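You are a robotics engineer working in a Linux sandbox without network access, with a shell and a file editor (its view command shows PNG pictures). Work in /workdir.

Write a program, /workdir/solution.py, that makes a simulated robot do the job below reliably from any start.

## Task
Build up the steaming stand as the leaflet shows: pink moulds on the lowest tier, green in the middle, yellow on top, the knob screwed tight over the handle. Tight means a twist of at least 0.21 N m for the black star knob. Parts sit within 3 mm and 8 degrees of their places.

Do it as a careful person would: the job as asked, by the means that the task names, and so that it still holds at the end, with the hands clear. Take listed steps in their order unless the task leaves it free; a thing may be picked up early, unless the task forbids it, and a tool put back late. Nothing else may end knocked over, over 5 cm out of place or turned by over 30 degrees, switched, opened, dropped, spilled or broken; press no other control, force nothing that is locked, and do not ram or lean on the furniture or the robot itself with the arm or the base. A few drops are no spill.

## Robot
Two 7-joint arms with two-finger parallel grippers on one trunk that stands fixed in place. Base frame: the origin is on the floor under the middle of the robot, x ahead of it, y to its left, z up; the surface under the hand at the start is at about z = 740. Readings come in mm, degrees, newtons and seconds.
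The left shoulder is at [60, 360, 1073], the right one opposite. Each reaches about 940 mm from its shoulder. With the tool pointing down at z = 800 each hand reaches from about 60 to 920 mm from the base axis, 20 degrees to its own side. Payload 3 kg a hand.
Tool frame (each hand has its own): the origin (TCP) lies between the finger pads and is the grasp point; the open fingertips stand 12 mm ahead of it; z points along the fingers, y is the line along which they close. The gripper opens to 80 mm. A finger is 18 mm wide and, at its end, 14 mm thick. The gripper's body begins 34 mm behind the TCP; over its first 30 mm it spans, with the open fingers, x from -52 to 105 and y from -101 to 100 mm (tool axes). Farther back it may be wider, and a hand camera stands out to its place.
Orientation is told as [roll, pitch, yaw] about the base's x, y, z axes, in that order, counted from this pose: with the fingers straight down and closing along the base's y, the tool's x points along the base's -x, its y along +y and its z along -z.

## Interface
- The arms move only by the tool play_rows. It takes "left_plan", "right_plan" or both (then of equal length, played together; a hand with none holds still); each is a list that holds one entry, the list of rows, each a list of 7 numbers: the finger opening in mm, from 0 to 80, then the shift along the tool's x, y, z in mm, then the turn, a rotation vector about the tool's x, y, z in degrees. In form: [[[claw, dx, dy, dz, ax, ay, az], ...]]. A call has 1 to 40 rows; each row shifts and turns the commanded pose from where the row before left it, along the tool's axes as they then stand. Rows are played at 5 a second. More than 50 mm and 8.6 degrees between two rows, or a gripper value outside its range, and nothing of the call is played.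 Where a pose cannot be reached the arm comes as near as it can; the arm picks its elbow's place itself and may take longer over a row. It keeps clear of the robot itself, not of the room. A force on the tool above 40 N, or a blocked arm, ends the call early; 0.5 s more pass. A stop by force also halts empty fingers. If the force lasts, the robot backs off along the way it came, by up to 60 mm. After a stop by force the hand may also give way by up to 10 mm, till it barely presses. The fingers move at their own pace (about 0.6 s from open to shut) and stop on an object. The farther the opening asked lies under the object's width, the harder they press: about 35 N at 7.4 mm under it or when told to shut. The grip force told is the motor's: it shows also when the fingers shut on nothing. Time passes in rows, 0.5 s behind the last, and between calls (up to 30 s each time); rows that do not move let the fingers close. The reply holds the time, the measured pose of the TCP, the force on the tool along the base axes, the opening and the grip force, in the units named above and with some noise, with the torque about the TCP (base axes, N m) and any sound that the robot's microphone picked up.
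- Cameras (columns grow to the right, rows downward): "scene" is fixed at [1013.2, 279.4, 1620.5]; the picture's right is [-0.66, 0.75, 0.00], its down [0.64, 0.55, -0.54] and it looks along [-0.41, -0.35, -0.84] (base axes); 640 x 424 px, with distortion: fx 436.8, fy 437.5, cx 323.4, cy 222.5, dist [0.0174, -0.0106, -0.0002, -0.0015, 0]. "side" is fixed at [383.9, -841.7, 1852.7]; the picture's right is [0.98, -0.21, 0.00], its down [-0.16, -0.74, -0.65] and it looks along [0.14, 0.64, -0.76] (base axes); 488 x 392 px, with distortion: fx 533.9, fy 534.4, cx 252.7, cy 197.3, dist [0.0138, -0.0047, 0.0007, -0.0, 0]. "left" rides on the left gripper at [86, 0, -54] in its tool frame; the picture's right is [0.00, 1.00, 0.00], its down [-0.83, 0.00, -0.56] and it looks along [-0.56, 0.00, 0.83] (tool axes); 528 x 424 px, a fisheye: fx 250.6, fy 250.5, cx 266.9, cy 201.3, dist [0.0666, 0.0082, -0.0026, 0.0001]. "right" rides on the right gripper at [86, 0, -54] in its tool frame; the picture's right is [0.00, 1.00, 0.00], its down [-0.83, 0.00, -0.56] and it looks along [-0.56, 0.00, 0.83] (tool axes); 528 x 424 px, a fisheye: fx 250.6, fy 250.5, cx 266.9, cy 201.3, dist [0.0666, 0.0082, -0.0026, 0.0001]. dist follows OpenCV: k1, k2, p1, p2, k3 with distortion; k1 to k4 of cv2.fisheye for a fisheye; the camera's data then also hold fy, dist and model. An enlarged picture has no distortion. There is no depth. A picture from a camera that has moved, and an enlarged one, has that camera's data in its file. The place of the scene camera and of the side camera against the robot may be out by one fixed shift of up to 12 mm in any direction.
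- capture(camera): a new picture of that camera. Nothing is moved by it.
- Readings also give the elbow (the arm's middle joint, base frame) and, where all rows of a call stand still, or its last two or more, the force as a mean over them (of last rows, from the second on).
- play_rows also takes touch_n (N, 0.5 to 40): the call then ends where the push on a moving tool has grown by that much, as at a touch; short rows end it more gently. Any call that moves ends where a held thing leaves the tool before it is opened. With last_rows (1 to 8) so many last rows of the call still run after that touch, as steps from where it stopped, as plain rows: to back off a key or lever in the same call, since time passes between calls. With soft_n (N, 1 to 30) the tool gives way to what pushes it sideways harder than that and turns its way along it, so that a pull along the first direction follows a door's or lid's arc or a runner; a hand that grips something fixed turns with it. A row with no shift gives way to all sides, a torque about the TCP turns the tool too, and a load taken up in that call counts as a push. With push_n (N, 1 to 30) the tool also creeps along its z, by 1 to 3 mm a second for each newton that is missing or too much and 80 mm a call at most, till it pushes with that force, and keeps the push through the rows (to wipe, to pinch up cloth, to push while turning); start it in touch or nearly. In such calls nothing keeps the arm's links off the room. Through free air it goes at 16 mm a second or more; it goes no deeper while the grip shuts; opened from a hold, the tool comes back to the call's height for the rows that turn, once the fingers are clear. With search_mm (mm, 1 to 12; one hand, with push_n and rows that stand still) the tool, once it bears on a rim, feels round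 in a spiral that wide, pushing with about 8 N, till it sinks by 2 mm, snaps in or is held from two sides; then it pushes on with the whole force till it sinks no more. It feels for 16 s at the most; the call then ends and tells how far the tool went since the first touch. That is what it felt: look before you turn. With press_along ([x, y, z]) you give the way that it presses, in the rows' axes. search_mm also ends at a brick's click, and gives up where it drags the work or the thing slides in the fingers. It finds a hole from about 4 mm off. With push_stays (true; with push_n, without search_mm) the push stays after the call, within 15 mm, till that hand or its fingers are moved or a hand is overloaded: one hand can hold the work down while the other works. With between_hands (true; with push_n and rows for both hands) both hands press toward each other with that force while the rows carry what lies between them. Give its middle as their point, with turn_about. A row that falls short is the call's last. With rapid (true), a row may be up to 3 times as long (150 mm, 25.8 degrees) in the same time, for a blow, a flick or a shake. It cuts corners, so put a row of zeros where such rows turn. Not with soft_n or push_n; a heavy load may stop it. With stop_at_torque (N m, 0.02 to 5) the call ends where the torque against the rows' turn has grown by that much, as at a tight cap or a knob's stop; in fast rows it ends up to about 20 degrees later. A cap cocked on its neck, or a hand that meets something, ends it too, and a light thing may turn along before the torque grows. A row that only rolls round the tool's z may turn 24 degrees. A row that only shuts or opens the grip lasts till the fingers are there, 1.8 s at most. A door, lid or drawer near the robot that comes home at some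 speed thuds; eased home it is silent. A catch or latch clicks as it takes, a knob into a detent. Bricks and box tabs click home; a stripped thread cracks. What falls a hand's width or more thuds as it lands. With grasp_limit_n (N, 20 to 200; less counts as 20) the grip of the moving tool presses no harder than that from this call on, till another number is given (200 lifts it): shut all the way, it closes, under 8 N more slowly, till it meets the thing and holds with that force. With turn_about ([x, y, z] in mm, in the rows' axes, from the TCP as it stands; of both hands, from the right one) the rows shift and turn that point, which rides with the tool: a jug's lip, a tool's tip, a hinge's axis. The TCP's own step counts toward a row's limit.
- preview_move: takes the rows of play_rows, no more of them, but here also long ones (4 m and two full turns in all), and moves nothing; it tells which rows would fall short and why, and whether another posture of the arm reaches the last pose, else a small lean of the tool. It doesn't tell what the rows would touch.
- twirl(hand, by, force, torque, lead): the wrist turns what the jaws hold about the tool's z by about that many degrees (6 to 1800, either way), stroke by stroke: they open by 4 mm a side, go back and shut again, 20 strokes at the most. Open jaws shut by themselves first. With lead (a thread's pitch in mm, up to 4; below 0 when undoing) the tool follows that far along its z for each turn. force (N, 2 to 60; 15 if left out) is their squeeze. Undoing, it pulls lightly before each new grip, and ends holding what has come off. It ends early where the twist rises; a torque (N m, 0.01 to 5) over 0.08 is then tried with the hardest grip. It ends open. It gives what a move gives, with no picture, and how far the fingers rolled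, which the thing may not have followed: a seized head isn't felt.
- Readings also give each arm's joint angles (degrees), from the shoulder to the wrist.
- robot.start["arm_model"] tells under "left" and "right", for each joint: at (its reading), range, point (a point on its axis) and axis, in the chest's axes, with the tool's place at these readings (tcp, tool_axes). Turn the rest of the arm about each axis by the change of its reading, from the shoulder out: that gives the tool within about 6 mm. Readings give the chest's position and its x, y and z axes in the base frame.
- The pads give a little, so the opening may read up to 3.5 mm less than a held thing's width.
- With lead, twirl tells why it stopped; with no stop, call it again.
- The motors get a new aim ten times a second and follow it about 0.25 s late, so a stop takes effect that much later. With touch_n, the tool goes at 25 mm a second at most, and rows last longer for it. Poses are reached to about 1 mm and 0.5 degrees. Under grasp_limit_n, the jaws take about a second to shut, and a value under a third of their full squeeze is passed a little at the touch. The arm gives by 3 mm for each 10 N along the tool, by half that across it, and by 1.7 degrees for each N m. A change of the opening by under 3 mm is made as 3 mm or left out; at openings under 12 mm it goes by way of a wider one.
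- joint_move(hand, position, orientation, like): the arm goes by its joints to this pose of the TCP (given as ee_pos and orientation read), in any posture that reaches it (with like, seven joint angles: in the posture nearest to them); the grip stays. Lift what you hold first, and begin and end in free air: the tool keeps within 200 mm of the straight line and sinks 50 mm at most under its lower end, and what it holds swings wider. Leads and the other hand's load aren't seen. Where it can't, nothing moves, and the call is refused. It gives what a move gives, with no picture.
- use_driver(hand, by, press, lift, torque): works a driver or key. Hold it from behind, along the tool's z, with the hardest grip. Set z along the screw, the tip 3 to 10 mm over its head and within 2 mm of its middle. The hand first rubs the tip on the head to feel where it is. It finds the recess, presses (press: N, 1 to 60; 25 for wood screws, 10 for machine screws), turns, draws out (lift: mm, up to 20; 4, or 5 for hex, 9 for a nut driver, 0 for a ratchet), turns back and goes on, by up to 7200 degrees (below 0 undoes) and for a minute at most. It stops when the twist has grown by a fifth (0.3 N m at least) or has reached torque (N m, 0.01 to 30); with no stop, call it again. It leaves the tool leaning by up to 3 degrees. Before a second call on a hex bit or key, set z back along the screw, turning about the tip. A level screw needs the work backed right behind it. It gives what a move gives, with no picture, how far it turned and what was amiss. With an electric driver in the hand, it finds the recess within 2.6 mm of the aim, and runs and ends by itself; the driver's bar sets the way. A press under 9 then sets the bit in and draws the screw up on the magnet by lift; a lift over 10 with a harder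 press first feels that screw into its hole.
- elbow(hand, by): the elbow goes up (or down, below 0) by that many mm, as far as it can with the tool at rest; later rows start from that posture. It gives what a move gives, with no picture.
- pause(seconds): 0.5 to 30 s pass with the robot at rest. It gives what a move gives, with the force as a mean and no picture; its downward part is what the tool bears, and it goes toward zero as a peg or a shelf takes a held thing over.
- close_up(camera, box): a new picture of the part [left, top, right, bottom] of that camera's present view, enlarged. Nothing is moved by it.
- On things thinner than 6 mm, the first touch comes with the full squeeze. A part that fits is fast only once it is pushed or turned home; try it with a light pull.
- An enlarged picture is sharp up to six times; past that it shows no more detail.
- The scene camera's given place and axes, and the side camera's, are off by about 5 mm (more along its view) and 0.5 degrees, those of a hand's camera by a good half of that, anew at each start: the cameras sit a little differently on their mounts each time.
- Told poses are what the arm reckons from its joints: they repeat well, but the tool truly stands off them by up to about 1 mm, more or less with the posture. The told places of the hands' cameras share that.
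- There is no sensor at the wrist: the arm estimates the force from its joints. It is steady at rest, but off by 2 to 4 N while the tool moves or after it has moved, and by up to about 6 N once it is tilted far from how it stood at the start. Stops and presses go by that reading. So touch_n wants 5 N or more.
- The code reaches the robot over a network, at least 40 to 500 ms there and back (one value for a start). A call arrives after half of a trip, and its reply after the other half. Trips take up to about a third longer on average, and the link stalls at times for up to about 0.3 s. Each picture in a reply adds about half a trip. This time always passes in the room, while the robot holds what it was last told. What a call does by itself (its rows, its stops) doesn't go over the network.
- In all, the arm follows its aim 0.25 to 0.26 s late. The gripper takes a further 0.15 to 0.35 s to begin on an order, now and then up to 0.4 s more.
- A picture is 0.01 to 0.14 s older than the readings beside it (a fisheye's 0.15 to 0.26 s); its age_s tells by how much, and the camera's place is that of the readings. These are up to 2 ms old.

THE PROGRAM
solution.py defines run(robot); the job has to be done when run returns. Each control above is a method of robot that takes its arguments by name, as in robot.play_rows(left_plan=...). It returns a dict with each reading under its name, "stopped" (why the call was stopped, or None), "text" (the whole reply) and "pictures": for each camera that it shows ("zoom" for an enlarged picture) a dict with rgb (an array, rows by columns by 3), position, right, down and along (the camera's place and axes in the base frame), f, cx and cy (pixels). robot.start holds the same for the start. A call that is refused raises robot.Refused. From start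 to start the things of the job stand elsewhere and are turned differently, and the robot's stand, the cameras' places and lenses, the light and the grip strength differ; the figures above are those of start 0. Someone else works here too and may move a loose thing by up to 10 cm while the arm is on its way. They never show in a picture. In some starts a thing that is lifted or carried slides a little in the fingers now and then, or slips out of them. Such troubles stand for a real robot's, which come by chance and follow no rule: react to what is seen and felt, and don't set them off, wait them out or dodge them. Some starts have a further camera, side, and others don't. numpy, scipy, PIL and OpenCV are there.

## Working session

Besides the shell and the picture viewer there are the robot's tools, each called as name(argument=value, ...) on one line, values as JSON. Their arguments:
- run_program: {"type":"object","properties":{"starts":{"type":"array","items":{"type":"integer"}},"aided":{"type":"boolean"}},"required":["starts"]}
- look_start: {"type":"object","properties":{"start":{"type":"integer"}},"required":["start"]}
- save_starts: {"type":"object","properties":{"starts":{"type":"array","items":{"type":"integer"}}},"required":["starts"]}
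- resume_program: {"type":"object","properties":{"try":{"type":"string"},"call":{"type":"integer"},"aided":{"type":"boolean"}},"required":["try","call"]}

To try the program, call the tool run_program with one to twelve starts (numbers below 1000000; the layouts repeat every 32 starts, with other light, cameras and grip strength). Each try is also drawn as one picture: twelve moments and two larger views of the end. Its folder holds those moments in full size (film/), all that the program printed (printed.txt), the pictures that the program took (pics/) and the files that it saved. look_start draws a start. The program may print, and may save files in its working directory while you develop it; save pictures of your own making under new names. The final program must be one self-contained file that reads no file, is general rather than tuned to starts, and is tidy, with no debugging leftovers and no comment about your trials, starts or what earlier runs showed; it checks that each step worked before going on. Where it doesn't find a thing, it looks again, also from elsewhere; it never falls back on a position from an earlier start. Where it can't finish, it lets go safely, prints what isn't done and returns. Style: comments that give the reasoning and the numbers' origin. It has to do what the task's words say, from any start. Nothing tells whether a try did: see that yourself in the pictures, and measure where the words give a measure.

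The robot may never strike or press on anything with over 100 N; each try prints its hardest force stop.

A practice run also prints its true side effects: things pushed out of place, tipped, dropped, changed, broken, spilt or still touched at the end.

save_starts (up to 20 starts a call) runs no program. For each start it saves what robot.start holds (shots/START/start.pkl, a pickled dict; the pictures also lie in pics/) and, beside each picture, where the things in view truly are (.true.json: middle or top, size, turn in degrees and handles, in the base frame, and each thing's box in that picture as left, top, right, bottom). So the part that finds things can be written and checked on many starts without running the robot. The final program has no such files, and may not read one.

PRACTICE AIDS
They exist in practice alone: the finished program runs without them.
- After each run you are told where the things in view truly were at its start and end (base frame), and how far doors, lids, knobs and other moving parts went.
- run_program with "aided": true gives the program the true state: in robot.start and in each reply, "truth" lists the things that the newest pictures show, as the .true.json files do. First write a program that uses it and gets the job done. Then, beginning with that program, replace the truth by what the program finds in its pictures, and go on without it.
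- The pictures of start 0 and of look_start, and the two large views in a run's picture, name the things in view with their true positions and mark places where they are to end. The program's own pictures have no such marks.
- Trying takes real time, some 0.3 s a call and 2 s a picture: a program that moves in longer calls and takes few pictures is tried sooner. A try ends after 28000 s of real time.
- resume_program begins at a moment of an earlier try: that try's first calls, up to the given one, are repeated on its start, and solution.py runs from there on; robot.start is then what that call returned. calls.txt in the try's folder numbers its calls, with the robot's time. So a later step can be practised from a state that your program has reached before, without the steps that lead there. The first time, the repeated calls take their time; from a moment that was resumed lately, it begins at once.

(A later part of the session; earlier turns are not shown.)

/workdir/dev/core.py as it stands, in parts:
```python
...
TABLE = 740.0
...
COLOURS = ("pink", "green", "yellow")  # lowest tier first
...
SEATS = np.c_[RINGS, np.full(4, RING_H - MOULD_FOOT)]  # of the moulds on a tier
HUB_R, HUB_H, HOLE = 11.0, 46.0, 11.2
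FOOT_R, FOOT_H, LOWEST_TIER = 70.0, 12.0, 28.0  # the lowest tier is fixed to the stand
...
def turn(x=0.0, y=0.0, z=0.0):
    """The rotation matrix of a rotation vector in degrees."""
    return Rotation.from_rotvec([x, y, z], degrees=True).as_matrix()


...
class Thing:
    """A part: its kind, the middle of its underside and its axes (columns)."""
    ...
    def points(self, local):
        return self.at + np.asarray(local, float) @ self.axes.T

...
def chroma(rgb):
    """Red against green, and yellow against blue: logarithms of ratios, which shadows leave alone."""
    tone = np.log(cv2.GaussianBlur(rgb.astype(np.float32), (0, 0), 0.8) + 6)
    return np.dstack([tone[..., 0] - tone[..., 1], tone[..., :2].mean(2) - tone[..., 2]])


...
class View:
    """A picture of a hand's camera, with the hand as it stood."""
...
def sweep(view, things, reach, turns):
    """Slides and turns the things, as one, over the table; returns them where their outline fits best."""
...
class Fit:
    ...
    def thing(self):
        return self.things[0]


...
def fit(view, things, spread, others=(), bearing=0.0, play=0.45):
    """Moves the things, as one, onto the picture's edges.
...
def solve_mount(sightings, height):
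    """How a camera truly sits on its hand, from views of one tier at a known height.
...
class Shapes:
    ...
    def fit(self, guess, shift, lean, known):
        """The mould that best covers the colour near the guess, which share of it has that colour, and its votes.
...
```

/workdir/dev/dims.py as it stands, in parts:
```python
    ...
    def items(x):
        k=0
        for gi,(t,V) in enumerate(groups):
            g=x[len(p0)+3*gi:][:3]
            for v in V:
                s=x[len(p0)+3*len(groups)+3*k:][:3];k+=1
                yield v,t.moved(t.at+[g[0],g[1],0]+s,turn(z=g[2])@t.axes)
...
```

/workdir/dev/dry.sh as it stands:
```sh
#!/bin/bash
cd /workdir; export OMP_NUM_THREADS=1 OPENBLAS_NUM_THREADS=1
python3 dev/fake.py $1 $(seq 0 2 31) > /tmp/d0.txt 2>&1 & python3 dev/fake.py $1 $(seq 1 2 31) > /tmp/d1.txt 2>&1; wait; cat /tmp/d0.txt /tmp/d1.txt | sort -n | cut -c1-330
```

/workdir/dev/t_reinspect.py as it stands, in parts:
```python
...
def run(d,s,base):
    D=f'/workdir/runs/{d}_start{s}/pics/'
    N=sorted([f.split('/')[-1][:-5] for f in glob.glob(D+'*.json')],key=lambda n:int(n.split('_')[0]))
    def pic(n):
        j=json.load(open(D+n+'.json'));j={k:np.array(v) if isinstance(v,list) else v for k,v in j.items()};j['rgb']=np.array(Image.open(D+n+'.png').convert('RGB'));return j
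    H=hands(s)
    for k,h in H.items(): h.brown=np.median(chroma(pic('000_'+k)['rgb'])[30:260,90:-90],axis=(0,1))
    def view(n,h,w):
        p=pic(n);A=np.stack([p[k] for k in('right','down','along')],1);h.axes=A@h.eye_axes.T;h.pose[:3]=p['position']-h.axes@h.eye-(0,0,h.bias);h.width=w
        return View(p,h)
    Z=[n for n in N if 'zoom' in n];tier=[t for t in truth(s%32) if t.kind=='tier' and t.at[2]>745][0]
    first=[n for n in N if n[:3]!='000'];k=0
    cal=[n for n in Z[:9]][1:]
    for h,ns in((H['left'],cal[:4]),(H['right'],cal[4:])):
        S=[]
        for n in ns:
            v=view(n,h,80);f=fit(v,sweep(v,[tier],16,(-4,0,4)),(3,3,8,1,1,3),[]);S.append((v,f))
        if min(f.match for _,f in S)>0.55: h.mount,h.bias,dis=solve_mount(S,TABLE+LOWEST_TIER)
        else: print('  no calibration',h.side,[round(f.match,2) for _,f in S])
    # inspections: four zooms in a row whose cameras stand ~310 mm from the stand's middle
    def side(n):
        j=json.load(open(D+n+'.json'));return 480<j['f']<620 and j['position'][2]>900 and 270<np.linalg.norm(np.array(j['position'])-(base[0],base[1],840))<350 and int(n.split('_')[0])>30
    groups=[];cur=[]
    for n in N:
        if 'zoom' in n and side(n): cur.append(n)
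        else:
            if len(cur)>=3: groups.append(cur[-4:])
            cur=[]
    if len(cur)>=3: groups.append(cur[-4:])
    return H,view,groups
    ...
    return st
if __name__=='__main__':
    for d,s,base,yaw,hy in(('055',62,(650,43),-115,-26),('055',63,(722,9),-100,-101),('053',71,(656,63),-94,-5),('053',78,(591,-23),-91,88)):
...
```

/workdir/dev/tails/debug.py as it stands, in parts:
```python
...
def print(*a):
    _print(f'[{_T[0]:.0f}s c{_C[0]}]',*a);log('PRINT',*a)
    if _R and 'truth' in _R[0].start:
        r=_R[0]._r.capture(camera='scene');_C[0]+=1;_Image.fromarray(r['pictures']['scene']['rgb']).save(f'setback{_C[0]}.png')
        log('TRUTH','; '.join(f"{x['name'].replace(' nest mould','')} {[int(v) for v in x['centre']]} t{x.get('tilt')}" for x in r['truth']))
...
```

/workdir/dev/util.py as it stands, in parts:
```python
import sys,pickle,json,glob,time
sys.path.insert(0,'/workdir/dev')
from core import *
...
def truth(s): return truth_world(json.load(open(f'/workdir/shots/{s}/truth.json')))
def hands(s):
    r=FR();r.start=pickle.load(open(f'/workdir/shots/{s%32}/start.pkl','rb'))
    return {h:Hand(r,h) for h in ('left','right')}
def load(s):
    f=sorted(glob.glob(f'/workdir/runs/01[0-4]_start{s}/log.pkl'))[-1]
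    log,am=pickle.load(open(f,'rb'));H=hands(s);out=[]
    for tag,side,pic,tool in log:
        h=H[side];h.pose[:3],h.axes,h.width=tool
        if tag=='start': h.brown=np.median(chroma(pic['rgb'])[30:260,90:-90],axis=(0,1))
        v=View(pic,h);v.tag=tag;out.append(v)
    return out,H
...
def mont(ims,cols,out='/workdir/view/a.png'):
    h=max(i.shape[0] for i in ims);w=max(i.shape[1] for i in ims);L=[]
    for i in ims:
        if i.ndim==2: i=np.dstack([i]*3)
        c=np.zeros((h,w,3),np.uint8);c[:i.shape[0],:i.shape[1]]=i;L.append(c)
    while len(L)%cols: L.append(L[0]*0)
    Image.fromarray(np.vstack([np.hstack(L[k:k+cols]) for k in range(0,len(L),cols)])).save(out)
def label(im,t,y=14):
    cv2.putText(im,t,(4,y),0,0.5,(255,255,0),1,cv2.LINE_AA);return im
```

View /workdir/view/a.png

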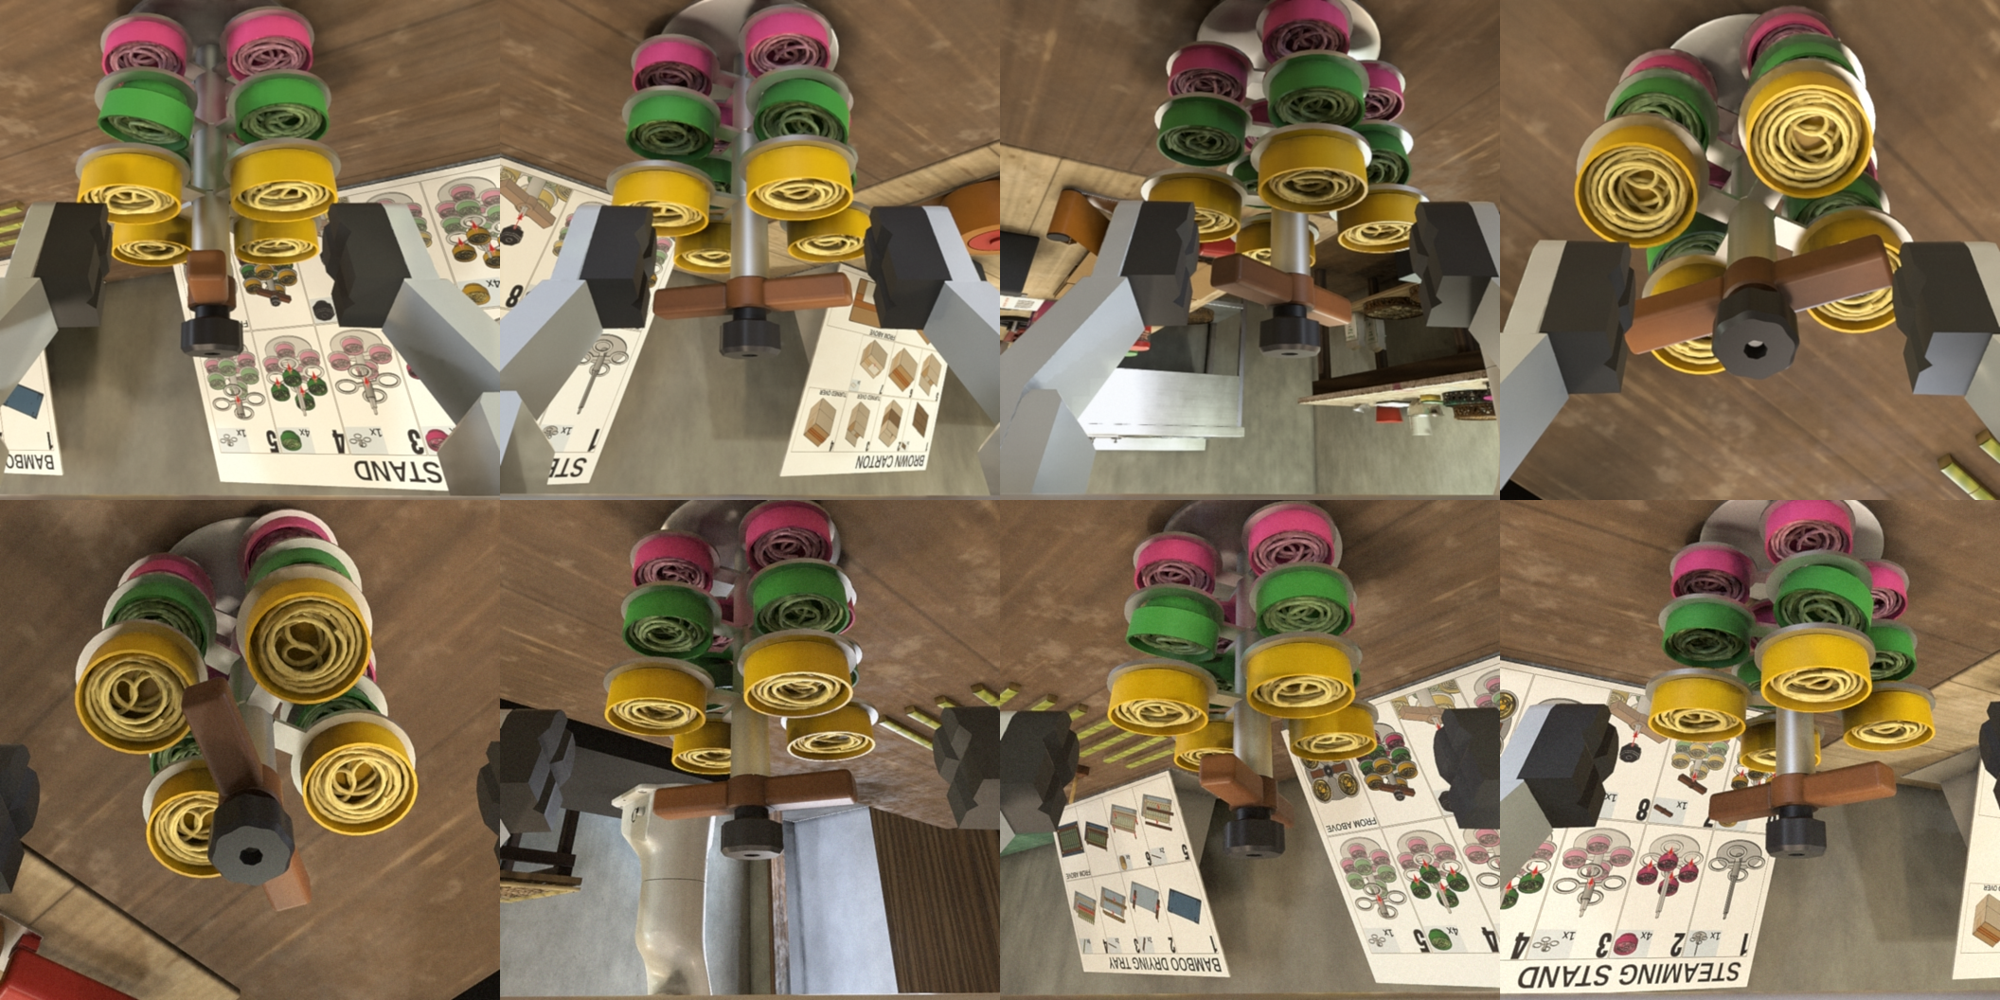

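```bash
cd /workdir; python3 - <<'EOF'
import sys;sys.path.insert(0,'dev')
from t_reinspect import *
H,view,groups=run('055',62,(650,43))
print(groups)
D='runs/055_start62/pics/'
names=[n for g in groups[:-2][-4:] for n in g]
ims=[]
for n in names:
    im=np.array(Image.open(D+n+'.png').convert('RGB'));ims.append(label(cv2.resize(im,(460,460)),n))
mont(ims,4)
EOF
```

```text
[['241_zoom', '243_zoom', '245_zoom'], ['311_zoom', '313_zoom', '315_zoom'], ['395_zoom', '397_zoom', '399_zoom'], ['490_zoom', '492_zoom', '494_zoom', '496_zoom'], ['516_zoom', '518_zoom', '520_zoom', '522_zoom'], ['597_zoom', '599_zoom', '601_zoom', '603_zoom'], ['610_zoom', '612_zoom', '614_zoom', '616_zoom']]
```

View /workdir/view/a.png

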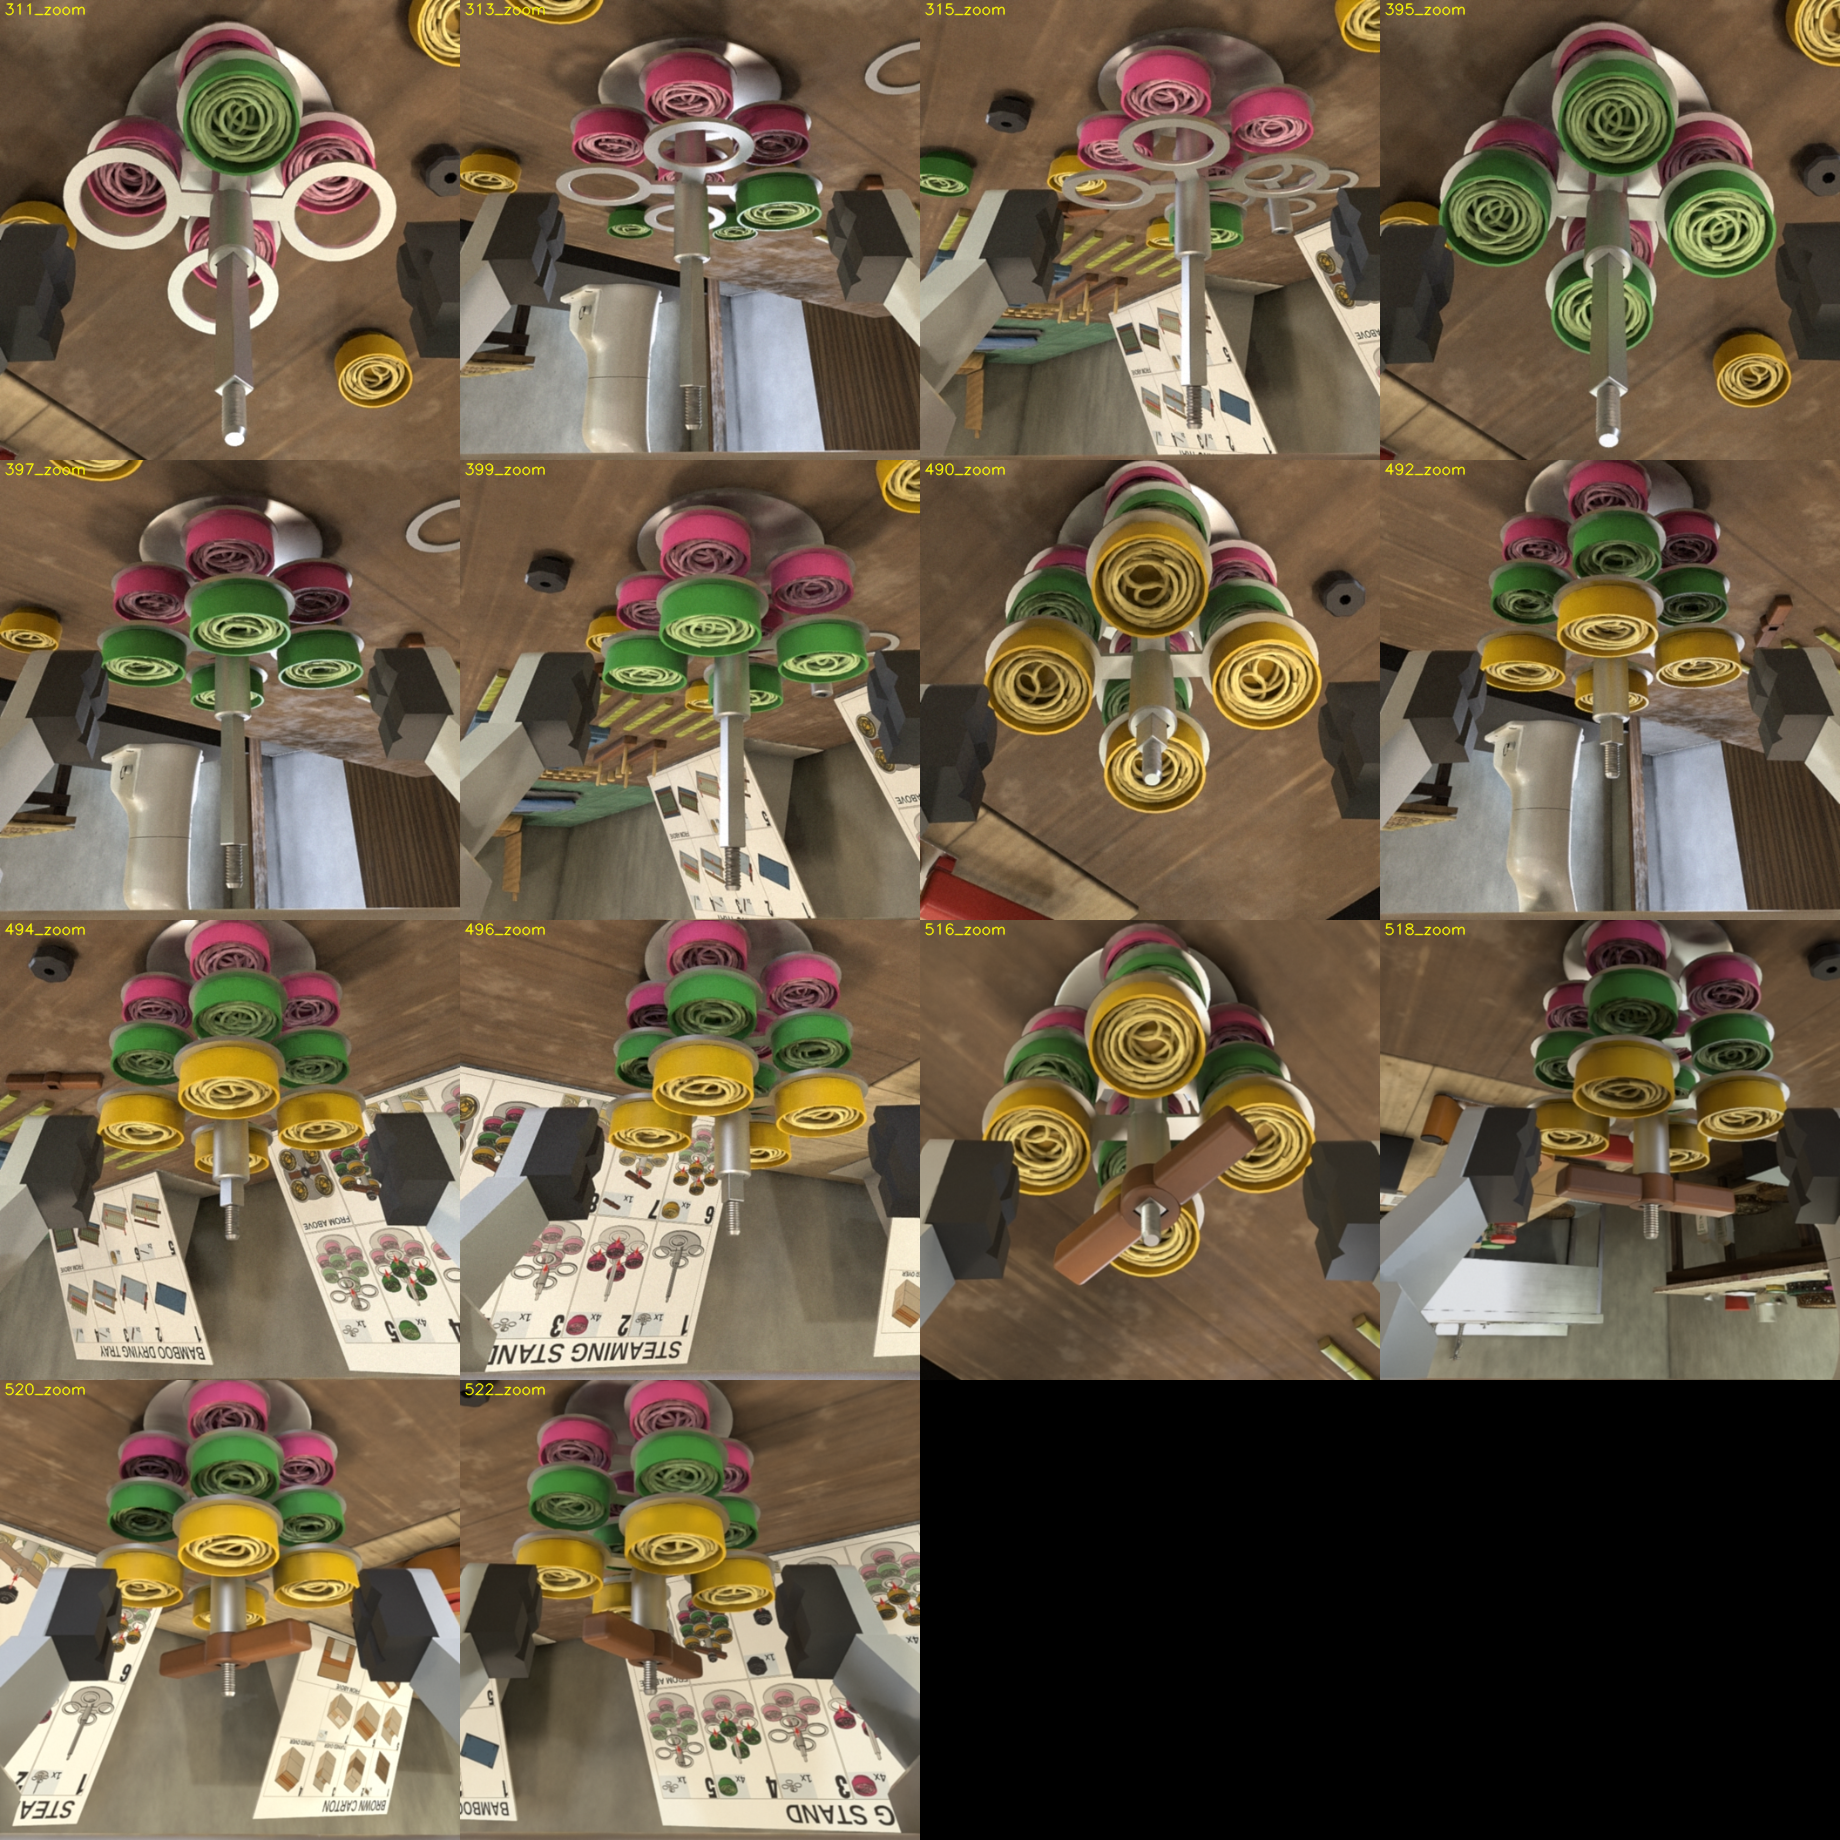

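```bash
cd /workdir; sed -n 515,905p solution.py
```

```text
# with the line of sight grazing it.
ALWAYS, AWAY, FACING, GRAZING = range(4)


def loop(points, shows, hollow=False):
    """The outline rows of a closed level curve that runs counter-clockwise."""
    along = np.roll(points, -1, 0) - np.roll(points, 1, 0)
    along /= np.linalg.norm(along, axis=1, keepdims=True)
    return np.c_[points, along, np.cross(along, [0, 0, -1 if hollow else 1]), np.full(len(points), shows)]


def line(start, end, count, outward=(0, 0, 0), shows=ALWAYS):
    along = np.subtract(end, start) / np.linalg.norm(np.subtract(end, start))
    return np.c_[np.linspace(start, end, count), np.tile([*along, *outward, shows], (count, 1))]


def around(rows, count):
    """The rows, repeated evenly round the part's axis."""
    spins = [turn(z=360 * k / count).T for k in range(count)]
    return np.vstack([np.c_[rows[:, :3] @ s, rows[:, 3:6] @ s, rows[:, 6:9] @ s, rows[:, 9]] for s in spins])


def wall(radius, bottom, top, count):
    """The sides of an upright cylinder."""
    return around(line((radius, 0, bottom + 1), (radius, 0, top - 1), count, (1, 0, 0), GRAZING), 60)


def square(width, z, count):
    return around(line((width / 2, -0.38 * width, z), (width / 2, 0.38 * width, z), count), 4)


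def star(radius, z):
    """The knob's lobed outline, with a lobe along x; the valleys lie 7 % deeper."""
    points = circle(radius, z, 64)
    points[:, :2] *= 0.965 + 0.035 * np.cos(np.arange(64) * 2 * np.pi * KNOB_LOBES / 64)[:, None]
    return points


def outlines():
    # A ring is so thin that its upper and lower edges blur together where its wall is in sight.
    ring = np.vstack([loop(circle(RING_OUT, RING_H, 48, RINGS[0]), AWAY),
                      loop(circle(RING_IN, RING_H, 48, RINGS[0]), AWAY, hollow=True)])
    # The bar's edges are rounded, so that its outline runs 2 mm inside its faces.
    bar = [line((16, y, z), (51, y, z), 12, (0, np.sign(y), 0), shows) for y in (-HANDLE_W / 2, HANDLE_W / 2)
           for z, shows in ((HANDLE_H - 2, AWAY), (2, FACING))]
    bar += [line((HANDLE_L / 2, -6, z), (HANDLE_L / 2, 6, z), 8, (1, 0, 0), shows)
            for z, shows in ((HANDLE_H - 2, AWAY), (2, FACING))]
    # Where the rounding begins, a second edge shows, which must not be taken for the bar's end.
    bar.append(line((HANDLE_L / 2 - 2.4, -6, HANDLE_H - 0.4), (HANDLE_L / 2 - 2.4, 6, HANDLE_H - 0.4), 8))
    return {
        "mould": np.vstack([loop(circle(MOULD_R, MOULD_H, 72), AWAY), wall(MOULD_R, MOULD_FOOT + 1, MOULD_H, 7),
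                            loop(circle(MOULD_R, MOULD_FOOT + 1, 72), FACING)]),  # above a 1 mm chamfer
        "tier": np.vstack([around(ring[np.hypot(*ring[:, :2].T) > 27], 4), square(HOLE, HUB_H, 6),
                           loop(circle(HUB_R, HUB_H - 1, 24), AWAY)]),
        "post": np.vstack([loop(circle(STUD_R - 0.9, STUD_TOP, 32), ALWAYS), square(POST, POST_TOP, 8),
                           loop(circle(STUD_R, STUD_TOP - 1, 32), AWAY)]),
        "handle": np.vstack([around(np.vstack(bar), 2), square(HOLE - 0.3, HANDLE_H, 6),
                             loop(circle(HANDLE_R, HANDLE_H, 24), ALWAYS)]),
        "knob": np.vstack([loop(star(KNOB_R - 2, KNOB_H), ALWAYS), loop(star(KNOB_R, KNOB_H - 2.2), ALWAYS),
                           loop(star(KNOB_R, KNOB_COLLAR), FACING), loop(circle(STUD_R, KNOB_H, 24), ALWAYS)]),
    }


OUTLINES = outlines()


def chroma(rgb):
    """Red against green, and yellow against blue: logarithms of ratios, which shadows leave alone."""
    tone = np.log(cv2.GaussianBlur(rgb.astype(np.float32), (0, 0), 0.8) + 6)
    return np.dstack([tone[..., 0] - tone[..., 1], tone[..., :2].mean(2) - tone[..., 2]])


def sample(image, pixels):
    pixels = pixels.astype(np.float32)
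    return cv2.remap(image, pixels[..., 0], pixels[..., 1], cv2.INTER_LINEAR, borderMode=cv2.BORDER_REPLICATE)


def level_grid(low, high, z, step):
    x, y = np.meshgrid(*[np.arange(a, b + 1e-6, step) for a, b in zip(low, high)], indexing="ij")
    return np.dstack([x, y, np.full_like(x, z)])


class View:
    """A picture of a hand's camera, with the hand as it stood."""
    # Each material's bearing in the plane of chroma(), seen from the table's brown: middle and
    # half width. The steel parts and the black knob are both grey.
    HUES = {"pink": (-35, 32), "green": (172, 24), "yellow": (96, 24), "grey": (235, 24), "wood": (22, 38)}

    def __init__(self, picture, hand):
        self.picture, self.hand, self.rgb = picture, hand, picture["rgb"]
        self.enlarged = picture.get("model") != "fisheye"
        self.told = (picture["position"] - np.array([0, 0, hand.bias]),
                     np.stack([picture[k] for k in ("right", "down", "along")], 1))
        self.tool = hand.pose[:3].copy(), hand.axes.copy(), hand.width
        tone = np.log(cv2.GaussianBlur(self.rgb.astype(np.float32), (0, 0), 1.0) + 12)
        # Parts differ from their background more surely in colour than in brightness.
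        self.tone = 2 * tone - tone.mean(2, keepdims=True)
        self.slopes = np.gradient(self.tone, axis=(1, 0))
        tint = chroma(self.rgb) - hand.brown
        self.strength = ((np.hypot(tint[..., 0], tint[..., 1]) - 0.07) / 0.07).clip(0, 1)
        self.hue = np.degrees(np.arctan2(tint[..., 1], tint[..., 0]))
        # The noodles' coils look like a mould's rim, so edges inside a mould's colour do not count.
        brush = cv2.getStructuringElement(cv2.MORPH_ELLIPSE, (5, 5))
        self.noodles = np.max([cv2.erode(cv2.dilate(self.cover(c), brush), brush, iterations=4) for c in COLOURS], 0)

    def camera(self, mount=None):
        mount = self.hand.mount if mount is None else mount
        return self.told[0] + self.told[1] @ mount[:3], self.told[1] @ turn(*mount[3:])

    @property
    def eye(self):
        return self.camera()[0]

    def facing(self, part):
        """How squarely the part's top faces the camera, from 1 down to -1 when its underside does."""
        return (self.eye - part.waist) @ part.axes[:, 2] / np.linalg.norm(self.eye - part.waist)

    def project(self, points, mount=None):
        eye, axes = self.camera(mount)
        local = (points - eye) @ axes
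        picture, off = self.picture, np.hypot(local[..., 0], local[..., 1]) + 1e-9
        if self.enlarged:
            scale = 1 / local[..., 2].clip(1e-3)
        else:
            angle = np.arctan2(off, local[..., 2])
            scale = angle * np.polyval([*picture["dist"][::-1], 1], angle ** 2) / off
        focal = picture["f"], picture.get("fy", picture["f"])
        return local[..., :2] * scale[..., None] * focal + (picture["cx"], picture["cy"])

    def shows(self, points, things=()):
        """Which points lie in the picture, hidden neither by the hand nor by the things."""
        eye, axes = self.camera()
        pixels, rays = self.project(points), eye - points
        length = np.linalg.norm(rays, axis=-1)
        seen = (pixels > 4).all(-1) & (pixels < np.array(self.rgb.shape[1::-1]) - 5).all(-1)
        seen &= -rays @ axes[:, 2] > 0.52 * length  # the fisheye's circle ends 60 degrees out
        at, tool, width = self.tool
        start, inverse = (points - at) @ tool, 1 / (rays @ tool + 1e-9)
        for low, high in hand_boxes(width)[[0, *range(-6, 0)]]:
            enter, leave = (low - start) * inverse, (high - start) * inverse
            seen &= np.minimum(enter, leave).max(-1).clip(0.02) > np.maximum(enter, leave).min(-1)
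        for thing in things:
            start, way = (points - thing.at) @ thing.axes, rays @ thing.axes + 1e-9
            # Rings and the stand's foot are so flat that they hide next to nothing.
            for x, y, radius, bottom, top in (row for row in SOLIDS[thing.kind] if row[4] - row[3] > FOOT_H + 1):
                first, last = np.sort([(z - start[..., 2]) / way[..., 2] for z in (bottom, top)], 0).clip(0, 1)
                off, level = start[..., :2] - (x, y), way[..., :2]
                nearest = (-(off * level).sum(-1) / (level ** 2).sum(-1)).clip(first, last)
                through = np.linalg.norm(off + nearest[..., None] * level, axis=-1) < radius - 0.3
                seen &= ~(through & ((last - first) * length > 2))
        return seen

    def cover(self, material):
        """How surely each pixel shows that material, 0 to 1; with None, anything but the table."""
        if material is None:
            return self.strength
        middle, half = self.HUES[material]
        return (self.strength * ((half - np.abs(wrap(self.hue - middle))) / 8 + 0.5).clip(0, 1)).astype(np.float32)

    def outline(self, things, others=None):
        """The things' edges that show from here: points and directions. With others, hidden ones are left out."""
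        rows = [np.c_[t.points(o[:, :3]), o[:, 3:6] @ t.axes.T, o[:, 6:9] @ t.axes.T, o[:, 9]]
                for t in things for o in [OUTLINES[t.kind]]]
        rows = np.vstack(rows)
        rays = self.eye - rows[:, :3]
        rays /= np.linalg.norm(rays, axis=1, keepdims=True)
        facing = (rays * rows[:, 6:9]).sum(1)
        # Of the 60 upright lines round a wall, those within half a step of its outline are taken.
        grazing = abs(facing) < 0.053 * np.linalg.norm(np.cross(rays, rows[:, 3:6]), axis=1)
        rows = rows[np.choose(rows[:, 9].astype(int), [True, facing < 0.04, facing > 0.1, grazing])]
        if others is not None:
            # The cylinders that stand for a handle or a knob are too coarse to tell what they hide of it.
            rows = rows[self.shows(rows[:, :3], [*others, *(t for t in things if t.kind not in ("handle", "knob"))])]
        return rows[:, :3], rows[:, 3:6]

    def edges(self, points, along, reach):
        """Searches across the outline for edges that run like it, up to reach pixels away.

        Returns the points' pixels and normals, and for steps along each normal the offset and
        the weight of an edge (0 where there is none).
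        """
        pixels = self.project(points)
        run = self.project(points + 0.05 * along) - pixels
        normals = run[:, ::-1] * (1, -1) / np.linalg.norm(run, axis=1, keepdims=True)
        steps = np.arange(-2 * int(reach) - 3, 2 * int(reach) + 4) / 2
        track = pixels[:, None] + normals[:, None] * steps[:, None]
        dx, dy = (sample(slope, track) for slope in self.slopes)
        nx, ny = normals[:, 0, None, None], normals[:, 1, None, None]
        across, askew = np.linalg.norm(dx * nx + dy * ny, axis=2), np.linalg.norm(dx * ny - dy * nx, axis=2)
        across = cv2.GaussianBlur(across, (5, 1), 1.0)
        before, here, after = across[:, :-2], across[:, 1:-1], across[:, 2:]
        # 0.012 per pixel is about what the pictures' grain reaches.
        peak = (here > before) & (here >= after) & (here > 0.012) & (here > 1.7 * askew[:, 1:-1])
        peak &= sample(self.noodles, track[:, 1:-1]) < 0.5
        offsets = steps[1:-1] + 0.25 * (after - before) / np.where(peak, 2 * here - before - after, np.inf)
        return pixels, normals, offsets, peak * here / (here + 0.03)


def shifted(things, pivot, shift, spin):
    return [t.moved(pivot + shift + spin @ (t.at - pivot), spin @ t.axes) for t in things]


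def sweep(view, things, reach, turns):
    """Slides and turns the things, as one, over the table; returns them where their outline fits best."""
    step, middle = 1.25, things[0].at
    points, _ = view.outline(things)
    z = np.median(points[:, 2])

    def flat(points):
        return (view.eye + (points - view.eye) * ((z - view.eye[2]) / (points[:, 2:] - view.eye[2])))[:, :2]

    size = int(np.linalg.norm(flat(points) - middle[:2], axis=1).max() / step) + 8
    slide = int(reach / step)
    half = (size + slide) * step
    tone = sample(view.tone, view.project(level_grid(middle[:2] - half, middle[:2] + half, z, step)))
    dx, dy = np.gradient(tone, axis=(0, 1))
    # Doubled angles make an edge count the same whichever side is the brighter.
    field = np.dstack([(dx * dx - dy * dy).sum(2), (2 * dx * dy).sum(2)])
    field = cv2.GaussianBlur(field / ((dx * dx + dy * dy).sum(2, keepdims=True) + 0.04 ** 2), (0, 0), 0.8)
    best = (-np.inf, things)
    for angle in turns:
        turned = shifted(things, middle, 0, turn(z=angle))
        points, along = view.outline(turned)
        run = flat(points + along) - flat(points)
        double = 2 * np.arctan2(run[:, 1], run[:, 0])
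        cells = np.round((flat(points) - middle[:2]) / step).astype(int).clip(-size, size) + size
        pattern = np.zeros((2 * size + 1, 2 * size + 1, 2), np.float32)
        np.add.at(pattern, tuple(cells.T), -np.c_[np.cos(double), np.sin(double)] / len(points))
        scores = cv2.matchTemplate(field, pattern, cv2.TM_CCORR)
        if scores.max() > best[0]:
            cell = np.array(np.unravel_index(scores.argmax(), scores.shape))
            best = (scores.max(), shifted(turned, middle, np.r_[(cell - slide) * step, 0], np.eye(3)))
    return best[1]


@dataclass
class Fit:
    """Where the things are, which share of their outline has an edge under it, and how much of it is in sight."""
    things: list
    match: float = 0.0
    sight: float = 0.0
    pairs: tuple = ()  # the matched points in the first thing's axes, their pixels and their normals

    @property
    def thing(self):
        return self.things[0]


def best_of(fits):
    return max(fits, key=lambda each: each.match)


def fit(view, things, spread, others=(), bearing=0.0, play=0.45):
    """Moves the things, as one, onto the picture's edges.

    spread tells how far off they may be: along x, y, z and about x, y, z, with x at that bearing.
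    An edge matches within a pixel or within play, by default what the parts' sizes are good to.
    """
    spread, basis, moved = np.array(spread, float) + 1e-3, turn(z=bearing), np.zeros(6)
    trials = np.random.default_rng(0).uniform(-1, 1, (2500, 6))
    trials[0] = 0
    # First a search among many trial poses, which neighbouring edges cannot lead astray; then
    # least squares on the nearest edges.
    for share, scale in ((1, 0), (0.5, 0), (0.25, 0), (0, 3), (0, 2), (0, 1.4), (0, 1), (0, 1)):
        points, along = view.outline(things, others)
        if len(points) < 12:
            return Fit(things)
        pivot = things[0].points(OUTLINES[things[0].kind][:, :3].mean(0))
        ways = [np.tile(axis, (len(points), 1)) for axis in basis.T]
        ways += [np.radians(np.cross(axis, points - pivot)) for axis in basis.T]
        flow = np.stack([view.project(points + 0.1 * way) - view.project(points) for way in ways], -1) * 10 * spread
        reach = min(share * np.abs(flow).sum(2).max() / 1.5, 120) + 2 * scale + 2
        pixels, normals, offsets, weights = view.edges(points, along, reach)
        local = (points - things[0].at) @ things[0].axes
        gain = (flow * normals[..., None]).sum(1)
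        if share:
            moves = share * gain @ trials.T
            blur = max(0.22 * moves.std(), 0.8) * 2
            ramp = np.arange(-int(2 * blur), int(2 * blur) + 1)
            padded = np.pad(weights, ((0, 0), (ramp[-1], ramp[-1])))
            near = np.max([padded[:, k:k + weights.shape[1]] * np.exp(-0.5 * (r / blur) ** 2)
                           for k, r in enumerate(ramp)], 0)
            cells = np.round(2 * moves + weights.shape[1] // 2).astype(int).clip(0, weights.shape[1] - 1)
            scores = np.take_along_axis(near, cells, 1).mean(0) - 0.01 * ((moved + share * trials) ** 2).sum(1)
            change = share * trials[scores.argmax()]
        else:
            nearest = (weights / (1 + (offsets / scale) ** 2)).argmax(1)[:, None]
            offset, weight = (np.take_along_axis(a, nearest, 1)[:, 0] for a in (offsets, weights))
            trust = weight / (1 + (offset / scale) ** 2)
            change = np.linalg.solve(gain.T @ (trust[:, None] * gain) + 4 * np.eye(6),
                                     gain.T @ (trust * offset) - 4 * moved)
        moved += change
        change *= spread
        things = shifted(things, pivot, basis @ change[:3], turn(*basis @ change[3:]))
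    pixel = np.linalg.norm(pivot - view.eye) / view.picture["f"]
    hit = (weight > 0) & (np.abs(offset) < max(1.0, play / pixel))
    return Fit(things, hit.mean(), len(points) / len(view.outline(things)[0]),
               (local[hit], (pixels + offset[:, None] * normals)[hit], normals[hit]))


def solve_mount(sightings, height):
    """How a camera truly sits on its hand, from views of one tier at a known height.

    Returns the mount, how much too high the arm tells its own place, and the largest
    disagreement that is left between the views.
    """
    first = sightings[0][1].thing

    def misses(x):
        mount, slips = x[:6], x[10:].reshape(-1, 3)
        # The mount is off by some 4 mm and 0.3 degrees, each told pose by a quarter of a millimetre.
        rows = [mount / (4, 4, 6, 0.3, 0.3, 0.3), [(x[8] - height) / 1.5], slips.ravel() / 0.25]
        for (view, found), slip in zip(sightings, slips):
            local, pixels, normals = found.pairs
            yaw = x[9] + 90 * np.round((found.thing.yaw - x[9]) / 90)
            points = x[6:9] + slip + local @ turn(z=yaw).T
            rows.append(((view.project(points, mount) - pixels) * normals).sum(1) / 2)
        return np.concatenate(rows)

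    x = least_squares(misses, np.r_[np.zeros(6), first.at, first.yaw, np.zeros(3 * len(sightings))]).x
    return x[:6], x[8] - height, np.abs(x[10:]).max()


# How each part is searched for: its material, the height and radius of its patch of colour, how
# much of that patch it fills at least, how far it may lie from the patch's middle, and its turns.
LOOKS = {
    "mould": (None, 20, 24, 0.55, 12, [0]),
    "tier": ("grey", 3, 76, 0.16, 36, range(0, 90, 4)),
    "handle": ("wood", 12, 48, 0.08, 30, range(0, 180, 5)),
    "knob": ("grey", 18, 13, 0.45, 10, range(0, 45, 9)),
}
# The least share of a part's outline that must match. The true part gives 0.7 or more.
SURE = {"mould": 0.45, "tier": 0.58, "handle": 0.55, "knob": 0.55, "post": 0.5, "stand": 0.62}


def patches(view, material, z, radius, fill, known, count):
    """The middles of the best patches of that material on bare table, outside the known things."""
    step = 3.0
    grid = level_grid(view.eye[:2] - 390, view.eye[:2] + 390, z, step)
    rays = view.eye - grid
    # Seen more than 55 degrees from above, parts hide each other and their outlines flatten.
    free = view.shows(grid, known) & (np.hypot(rays[..., 0], rays[..., 1]) < 1.43 * rays[..., 2])
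    cover = sample(view.cover(material), view.project(grid)) * free

    def total(image, reach):
        ticks = np.arange(-int(reach / step), int(reach / step) + 1) * step
        disc = (np.hypot(*np.meshgrid(ticks, ticks)) <= reach).astype(np.float32)
        return cv2.filter2D(image.astype(np.float32), -1, disc, borderType=cv2.BORDER_CONSTANT), disc.sum()

    inside, area = total(cover, radius)
    (near, near_area), (far, far_area) = total(cover, radius + 14), total(cover, radius + 26)
    score, middles = inside / area - 0.7 * (far - near) / (far_area - near_area), []
    score[(grid[..., :2] < WORKSPACE[0]).any(2) | (grid[..., :2] > WORKSPACE[1]).any(2)] = -1
    while len(middles) < count and score.max() > fill:
        middles.append(grid[np.unravel_index(score.argmax(), score.shape)])
        score[np.linalg.norm(grid - middles[-1], axis=2) < 1.3 * radius + 10] = -1
    return middles


def tinted(view, thing, others=()):
    """The share of the thing's top that shows its own colour."""
    rim, _ = view.outline([thing], others)
    if thing.kind == "tier":
        top = thing.points(np.vstack([circle((RING_IN + RING_OUT) / 2, RING_H, 12, ring) for ring in RINGS]))
    else:
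        middle = thing.points([0, 0, OUTLINES[thing.kind][0, 2]])
        top = middle + 0.7 * (rim - middle)
    top = top[view.shows(top, others)]
    cover = view.cover(thing.colour or LOOKS[thing.kind][0])
    return sample(cover, view.project(top)[None]).mean() if len(top) else 0.0


def coiled(view, mould):
    """Whether noodles show on the mould's top. Face on, their coils differ in tone by 0.4, an underside by 0.1."""
    rings = mould.points(np.stack([circle(radius, MOULD_H - 3, 36) for radius in np.arange(6, 20, 1.75)]))
    contrast = np.abs(np.diff(sample(view.tone, view.project(rings)).mean(2), axis=0)).mean()
    return contrast > 0.19 * view.facing(mould)


def find_near(view, guess, reach, others=()):
    """The part as it stands within reach of the guess, or None. Only a knob is also found toppled."""
    turns = LOOKS[guess.kind][-1]
    found = fit(view, sweep(view, [guess], reach, turns), (3, 3, 0, 0, 0, 5 * (len(turns) > 1)), others)
    if guess.kind == "knob" and view.enlarged and found.match < 0.8:
        starts = [sweep(view, [toppled(found.thing, bearing)], 12, (-10, 0, 10)) for bearing in range(0, 360, 30)]
        fallen = [fit(view, start, (3, 3, 2, 5, 5, 8), others) for start in starts]
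        # Seen edge-on, its outline is three straight lines, which many other things have too.
        found = best_of([found] + [each for each in fallen if each.match > 0.8 and view.facing(each.thing) > 0.3])
    sure = found.sight > 0.45 and found.match > SURE[guess.kind] and tinted(view, found.thing, others) > 0.4
    if guess.kind == "mould" and view.enlarged:
        sure = sure and coiled(view, found.thing)
```

```bash
cd /workdir; cat runs/055_start62/pics/610_zoom.json | head -c 900; echo; ls runs/055_start62/pics | sed -n 1,400p | tail -22 | tr '\n' ' '; sed -n 485,514p solution.py; sed -n 1366,1389p solution.py; ls runs | grep -E "^05[01]" | tr '\n' ' '
```

```text
{"position": [767.4, -76.9, 1101.3], "right": [-0.7067, -0.7075, 0.0012], "down": [-0.6682, 0.668, 0.3275], "along": [-0.2325, 0.2306, -0.9449], "f": 605.3, "cx": 262.0, "cy": 51.4, "age_s": 0.167}
597_zoom.json 597_zoom.png 599_zoom.json 599_zoom.png 601_zoom.json 601_zoom.png 603_zoom.json 603_zoom.png 607_left.json 607_left.png 608_zoom.json 608_zoom.png 610_zoom.json 610_zoom.png 612_zoom.json 612_zoom.png 614_zoom.json 614_zoom.png 616_zoom.json 616_zoom.png 621_left.json 621_left.png     def face(self, point, distance, obstacles, yaw, tilt, sight):
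        """Brings the camera to look at the point from that distance, with about that yaw and tilt.

        sight is the angle between the tool's z and the line of sight.
        """
        poses = np.array([[0, 0, 0, y, t] for t in (-15, 0, 15, 25, 35, 45) for y in self.yaws()], float)
        poses[:, :3] = point - tool_axes(poses) @ (self.eye + turn(y=-sight) @ (0, 0, distance))
        marks = self.rate(poses, 80, obstacles) - 0.15 * abs(poses[:, 3] - yaw) - 0.4 * abs(poses[:, 4] - tilt)
        return self.go(poses, marks, obstacles)

    def look(self, points=None):
        """A picture of the hand's camera; with points, an enlarged one of the part that holds them."""
        if points is None:
            return View(self.robot.capture(camera=self.side)["pictures"][self.side], self)
        lens = View(self.lens, self)
        lens.told = self.pose[:3] + self.axes @ self.eye, self.axes @ self.eye_axes
        pixels = lens.project(points)
        middle, half = (pixels.min(0) + pixels.max(0)) / 2, max(np.ptp(pixels, axis=0).max() / 2 + 6, 44)
        size = np.array(lens.rgb.shape[1::-1])
        low = (middle - half).clip(0, size - 40)
        box = [*map(int, low), *map(int, (middle + half).clip(low + 40, size))]
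        return View(self.robot.close_up(camera=self.side, box=box)["pictures"]["zoom"], self)


# ---------------------------------------------------------------------------------------------
# Seeing. Colour tells roughly where a part may be; its outline, laid over the picture's edges,
# tells whether it is there and exactly how it stands.
# ---------------------------------------------------------------------------------------------
# A part's outline is rows of: point, direction of the edge, outward normal of the wall at that
# edge, and when the edge shows clearly: always, with the wall turned away, with it facing us, or
    def calibrate(self, hand):
        """Finds how the hand's camera truly sits, by viewing the lowest tier from all sides."""
        for _ in range(3):
            sightings = []
            for yaw, tilt, distance in ((10, 0, 270), (100, 25, 330), (200, 0, 270), (200, 45, 250)):
                tier = self.stand[1]
                if not self.face(hand, tier.at, distance, 180 - hand.sign * yaw, tilt):
                    continue
                view = hand.look(circle(95, tier.at[2], 12, tier.at))
                found = fit(view, sweep(view, [tier], 16, (-4, 0, 4)), (3, 3, 8, 1, 1, 3), self.stand[:1])
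                if found.match < SURE["tier"]:
                    self.find_stand()
                    break
                sightings.append((view, found))
            if len(sightings) >= 3:
                mount, bias, discord = solve_mount(sightings, TABLE + LOWEST_TIER)
                if discord < 1.0:  # more means that the stand was moved between the views
                    hand.mount, hand.bias = mount, bias
                    hand.pose[2] -= bias
                    return
        raise Blocked(f"the {hand.side} camera cannot be calibrated")

    # ----- Choosing -----

050_start26 050_start28 050_start29 050_start30 050_start31 050_start34 051_start32 051_start33 051_start35 051_start37 051_start39 051_start40 051_start41 051_start42 051_start44 051_start45 051_start46 051_start48 
```

```bash
cd /workdir; cat > dev/t_edge.py <<'EOF'
import os;os.environ['OMP_NUM_THREADS']='1';os.environ['OPENBLAS_NUM_THREADS']='1'
import sys;sys.path.insert(0,'/workdir/dev')
from util import *
cv2.setNumThreads(1)
def prep(d,s):
    D=f'/workdir/runs/{d}_start{s}/pics/'
    N=sorted([f.split('/')[-1][:-5] for f in glob.glob(D+'*.json')],key=lambda n:int(n.split('_')[0]))
    def meta(n): return {k:np.array(v) if isinstance(v,list) else v for k,v in json.load(open(D+n+'.json')).items()}
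    def pic(n):
        j=meta(n);j['rgb']=np.array(Image.open(D+n+'.png').convert('RGB'));return j
    H=hands(s)
    for k,h in H.items(): h.brown=np.median(chroma(pic('000_'+k)['rgb'])[30:260,90:-90],axis=(0,1))
    def view(n,h,w):
        p=pic(n);A=np.stack([p[k] for k in('right','down','along')],1);h.axes=A@h.eye_axes.T;h.pose[:3]=p['position']-h.axes@h.eye-(0,0,h.bias);h.width=w
        return View(p,h)
    Z=[n for n in N if 'zoom' in n];tier=[t for t in truth(s%32) if t.kind=='tier' and t.at[2]>745][0]
    cal=Z[1:9]
    for h,ns in((H['left'],cal[:4]),(H['right'],cal[4:])):
        S=[]
        for n in ns:
            v=view(n,h,80);f=fit(v,sweep(v,[tier],16,(-4,0,4)),(3,3,8,1,1,3),[]);S.append((v,f))
        if min(f.match for _,f in S)<0.55: return None
        h.mount,h.bias,dis=solve_mount(S,TABLE+LOWEST_TIER)
        if dis>1: return None
    def aim(n):
        j=meta(n);r=j['along']*np.cos(np.radians(14))-j['down']*np.sin(np.radians(14));return j['position']+310*r
    groups=[];cur=[]
    for n in Z:
        a=aim(n);ok=abs(a[2]-840)<3
        if ok and (not cur or (np.linalg.norm(a-aim(cur[0]))<5 and int(n.split('_')[0])-int(cur[-1].split('_')[0])<5)): cur.append(n)
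        else:
            if len(cur)>=3: groups.append(cur)
            cur=[n] if ok else []
    if len(cur)>=3: groups.append(cur)
    return H,view,[(g,aim(g[0])) for g in groups]
def stand(base,yaw):
    A=turn(z=yaw);st=[Thing('post',np.r_[base,TABLE],A)]
    for k,c in enumerate(COLOURS):
        t=Thing('tier',np.r_[base,TABLE+LOWEST_TIER+k*HUB_H],A);st+=[t]+[Thing('mould',a,colour=c) for a in t.points(SEATS)]
    return st
def one(a):
    d,s=a
    try: r=prep(d,s)
    except Exception as e: return d,s,repr(e)
    if not r: return d,s,'no cal'
    H,view,groups=r;out=[]
    for g,mid in groups[-2:] if s==62 else groups[-1:]:
        best=None
        for h in H.values():
            V=[view(n,h,70) for n in g];st=stand(mid[:2],0)
            top=max((fit(v,sweep(v,st[11:16],8,range(-44,45,4)),(4,4,0,2,2,4),st[:11],play=1.2) for v in V),key=lambda f:f.match*f.sight).things
            F=[fit(v,top,(4,4,0,0,0,4),st[:11],play=1.2) for v in V]
            P=np.array([f.thing.at[:2] for f in F]);sc=P.std(0).sum()
            if best is None or sc<best[0]: best=sc,h,V,np.median(P,0),np.median([f.thing.yaw for f in F]),[round(f.match,2) for f in F]
        sc,h,V,base,yaw,m=best
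        out.append(dict(names=g,side=h.side,scatter=sc,base=base,yaw=yaw,match=m,pics=[(v.picture,v.tool) for v in V],mount=h.mount,bias=h.bias,brown=h.brown))
    return d,s,out
if __name__=='__main__':
    from multiprocessing import Pool
    runs=[(p.split('/')[-1][:3],int(p.split('start')[-1])) for p in sorted(glob.glob('/workdir/runs/05[0135]_start*'))][::-1]
    R=[]
    with Pool(2) as P:
        for d,s,o in P.imap(one,runs):
            if isinstance(o,str): print(d,s,o);continue
            for x in o: print(d,s,x['names'][0],x['side'],round(x['scatter'],1),x['base'].round(),round(x['yaw']),np.array(x['match']),flush=True);R.append((d,s,x))
    pickle.dump(R,open('/workdir/dev/insp.pkl','wb'))
EOF
time python3 dev/t_edge.py 2>&1 | head -60
```

```text
055 61 no cal
053 78 no cal
050 29 no cal
050 26 no cal
real	0m17.808s
user	0m29.644s
sys	0m1.450s
```

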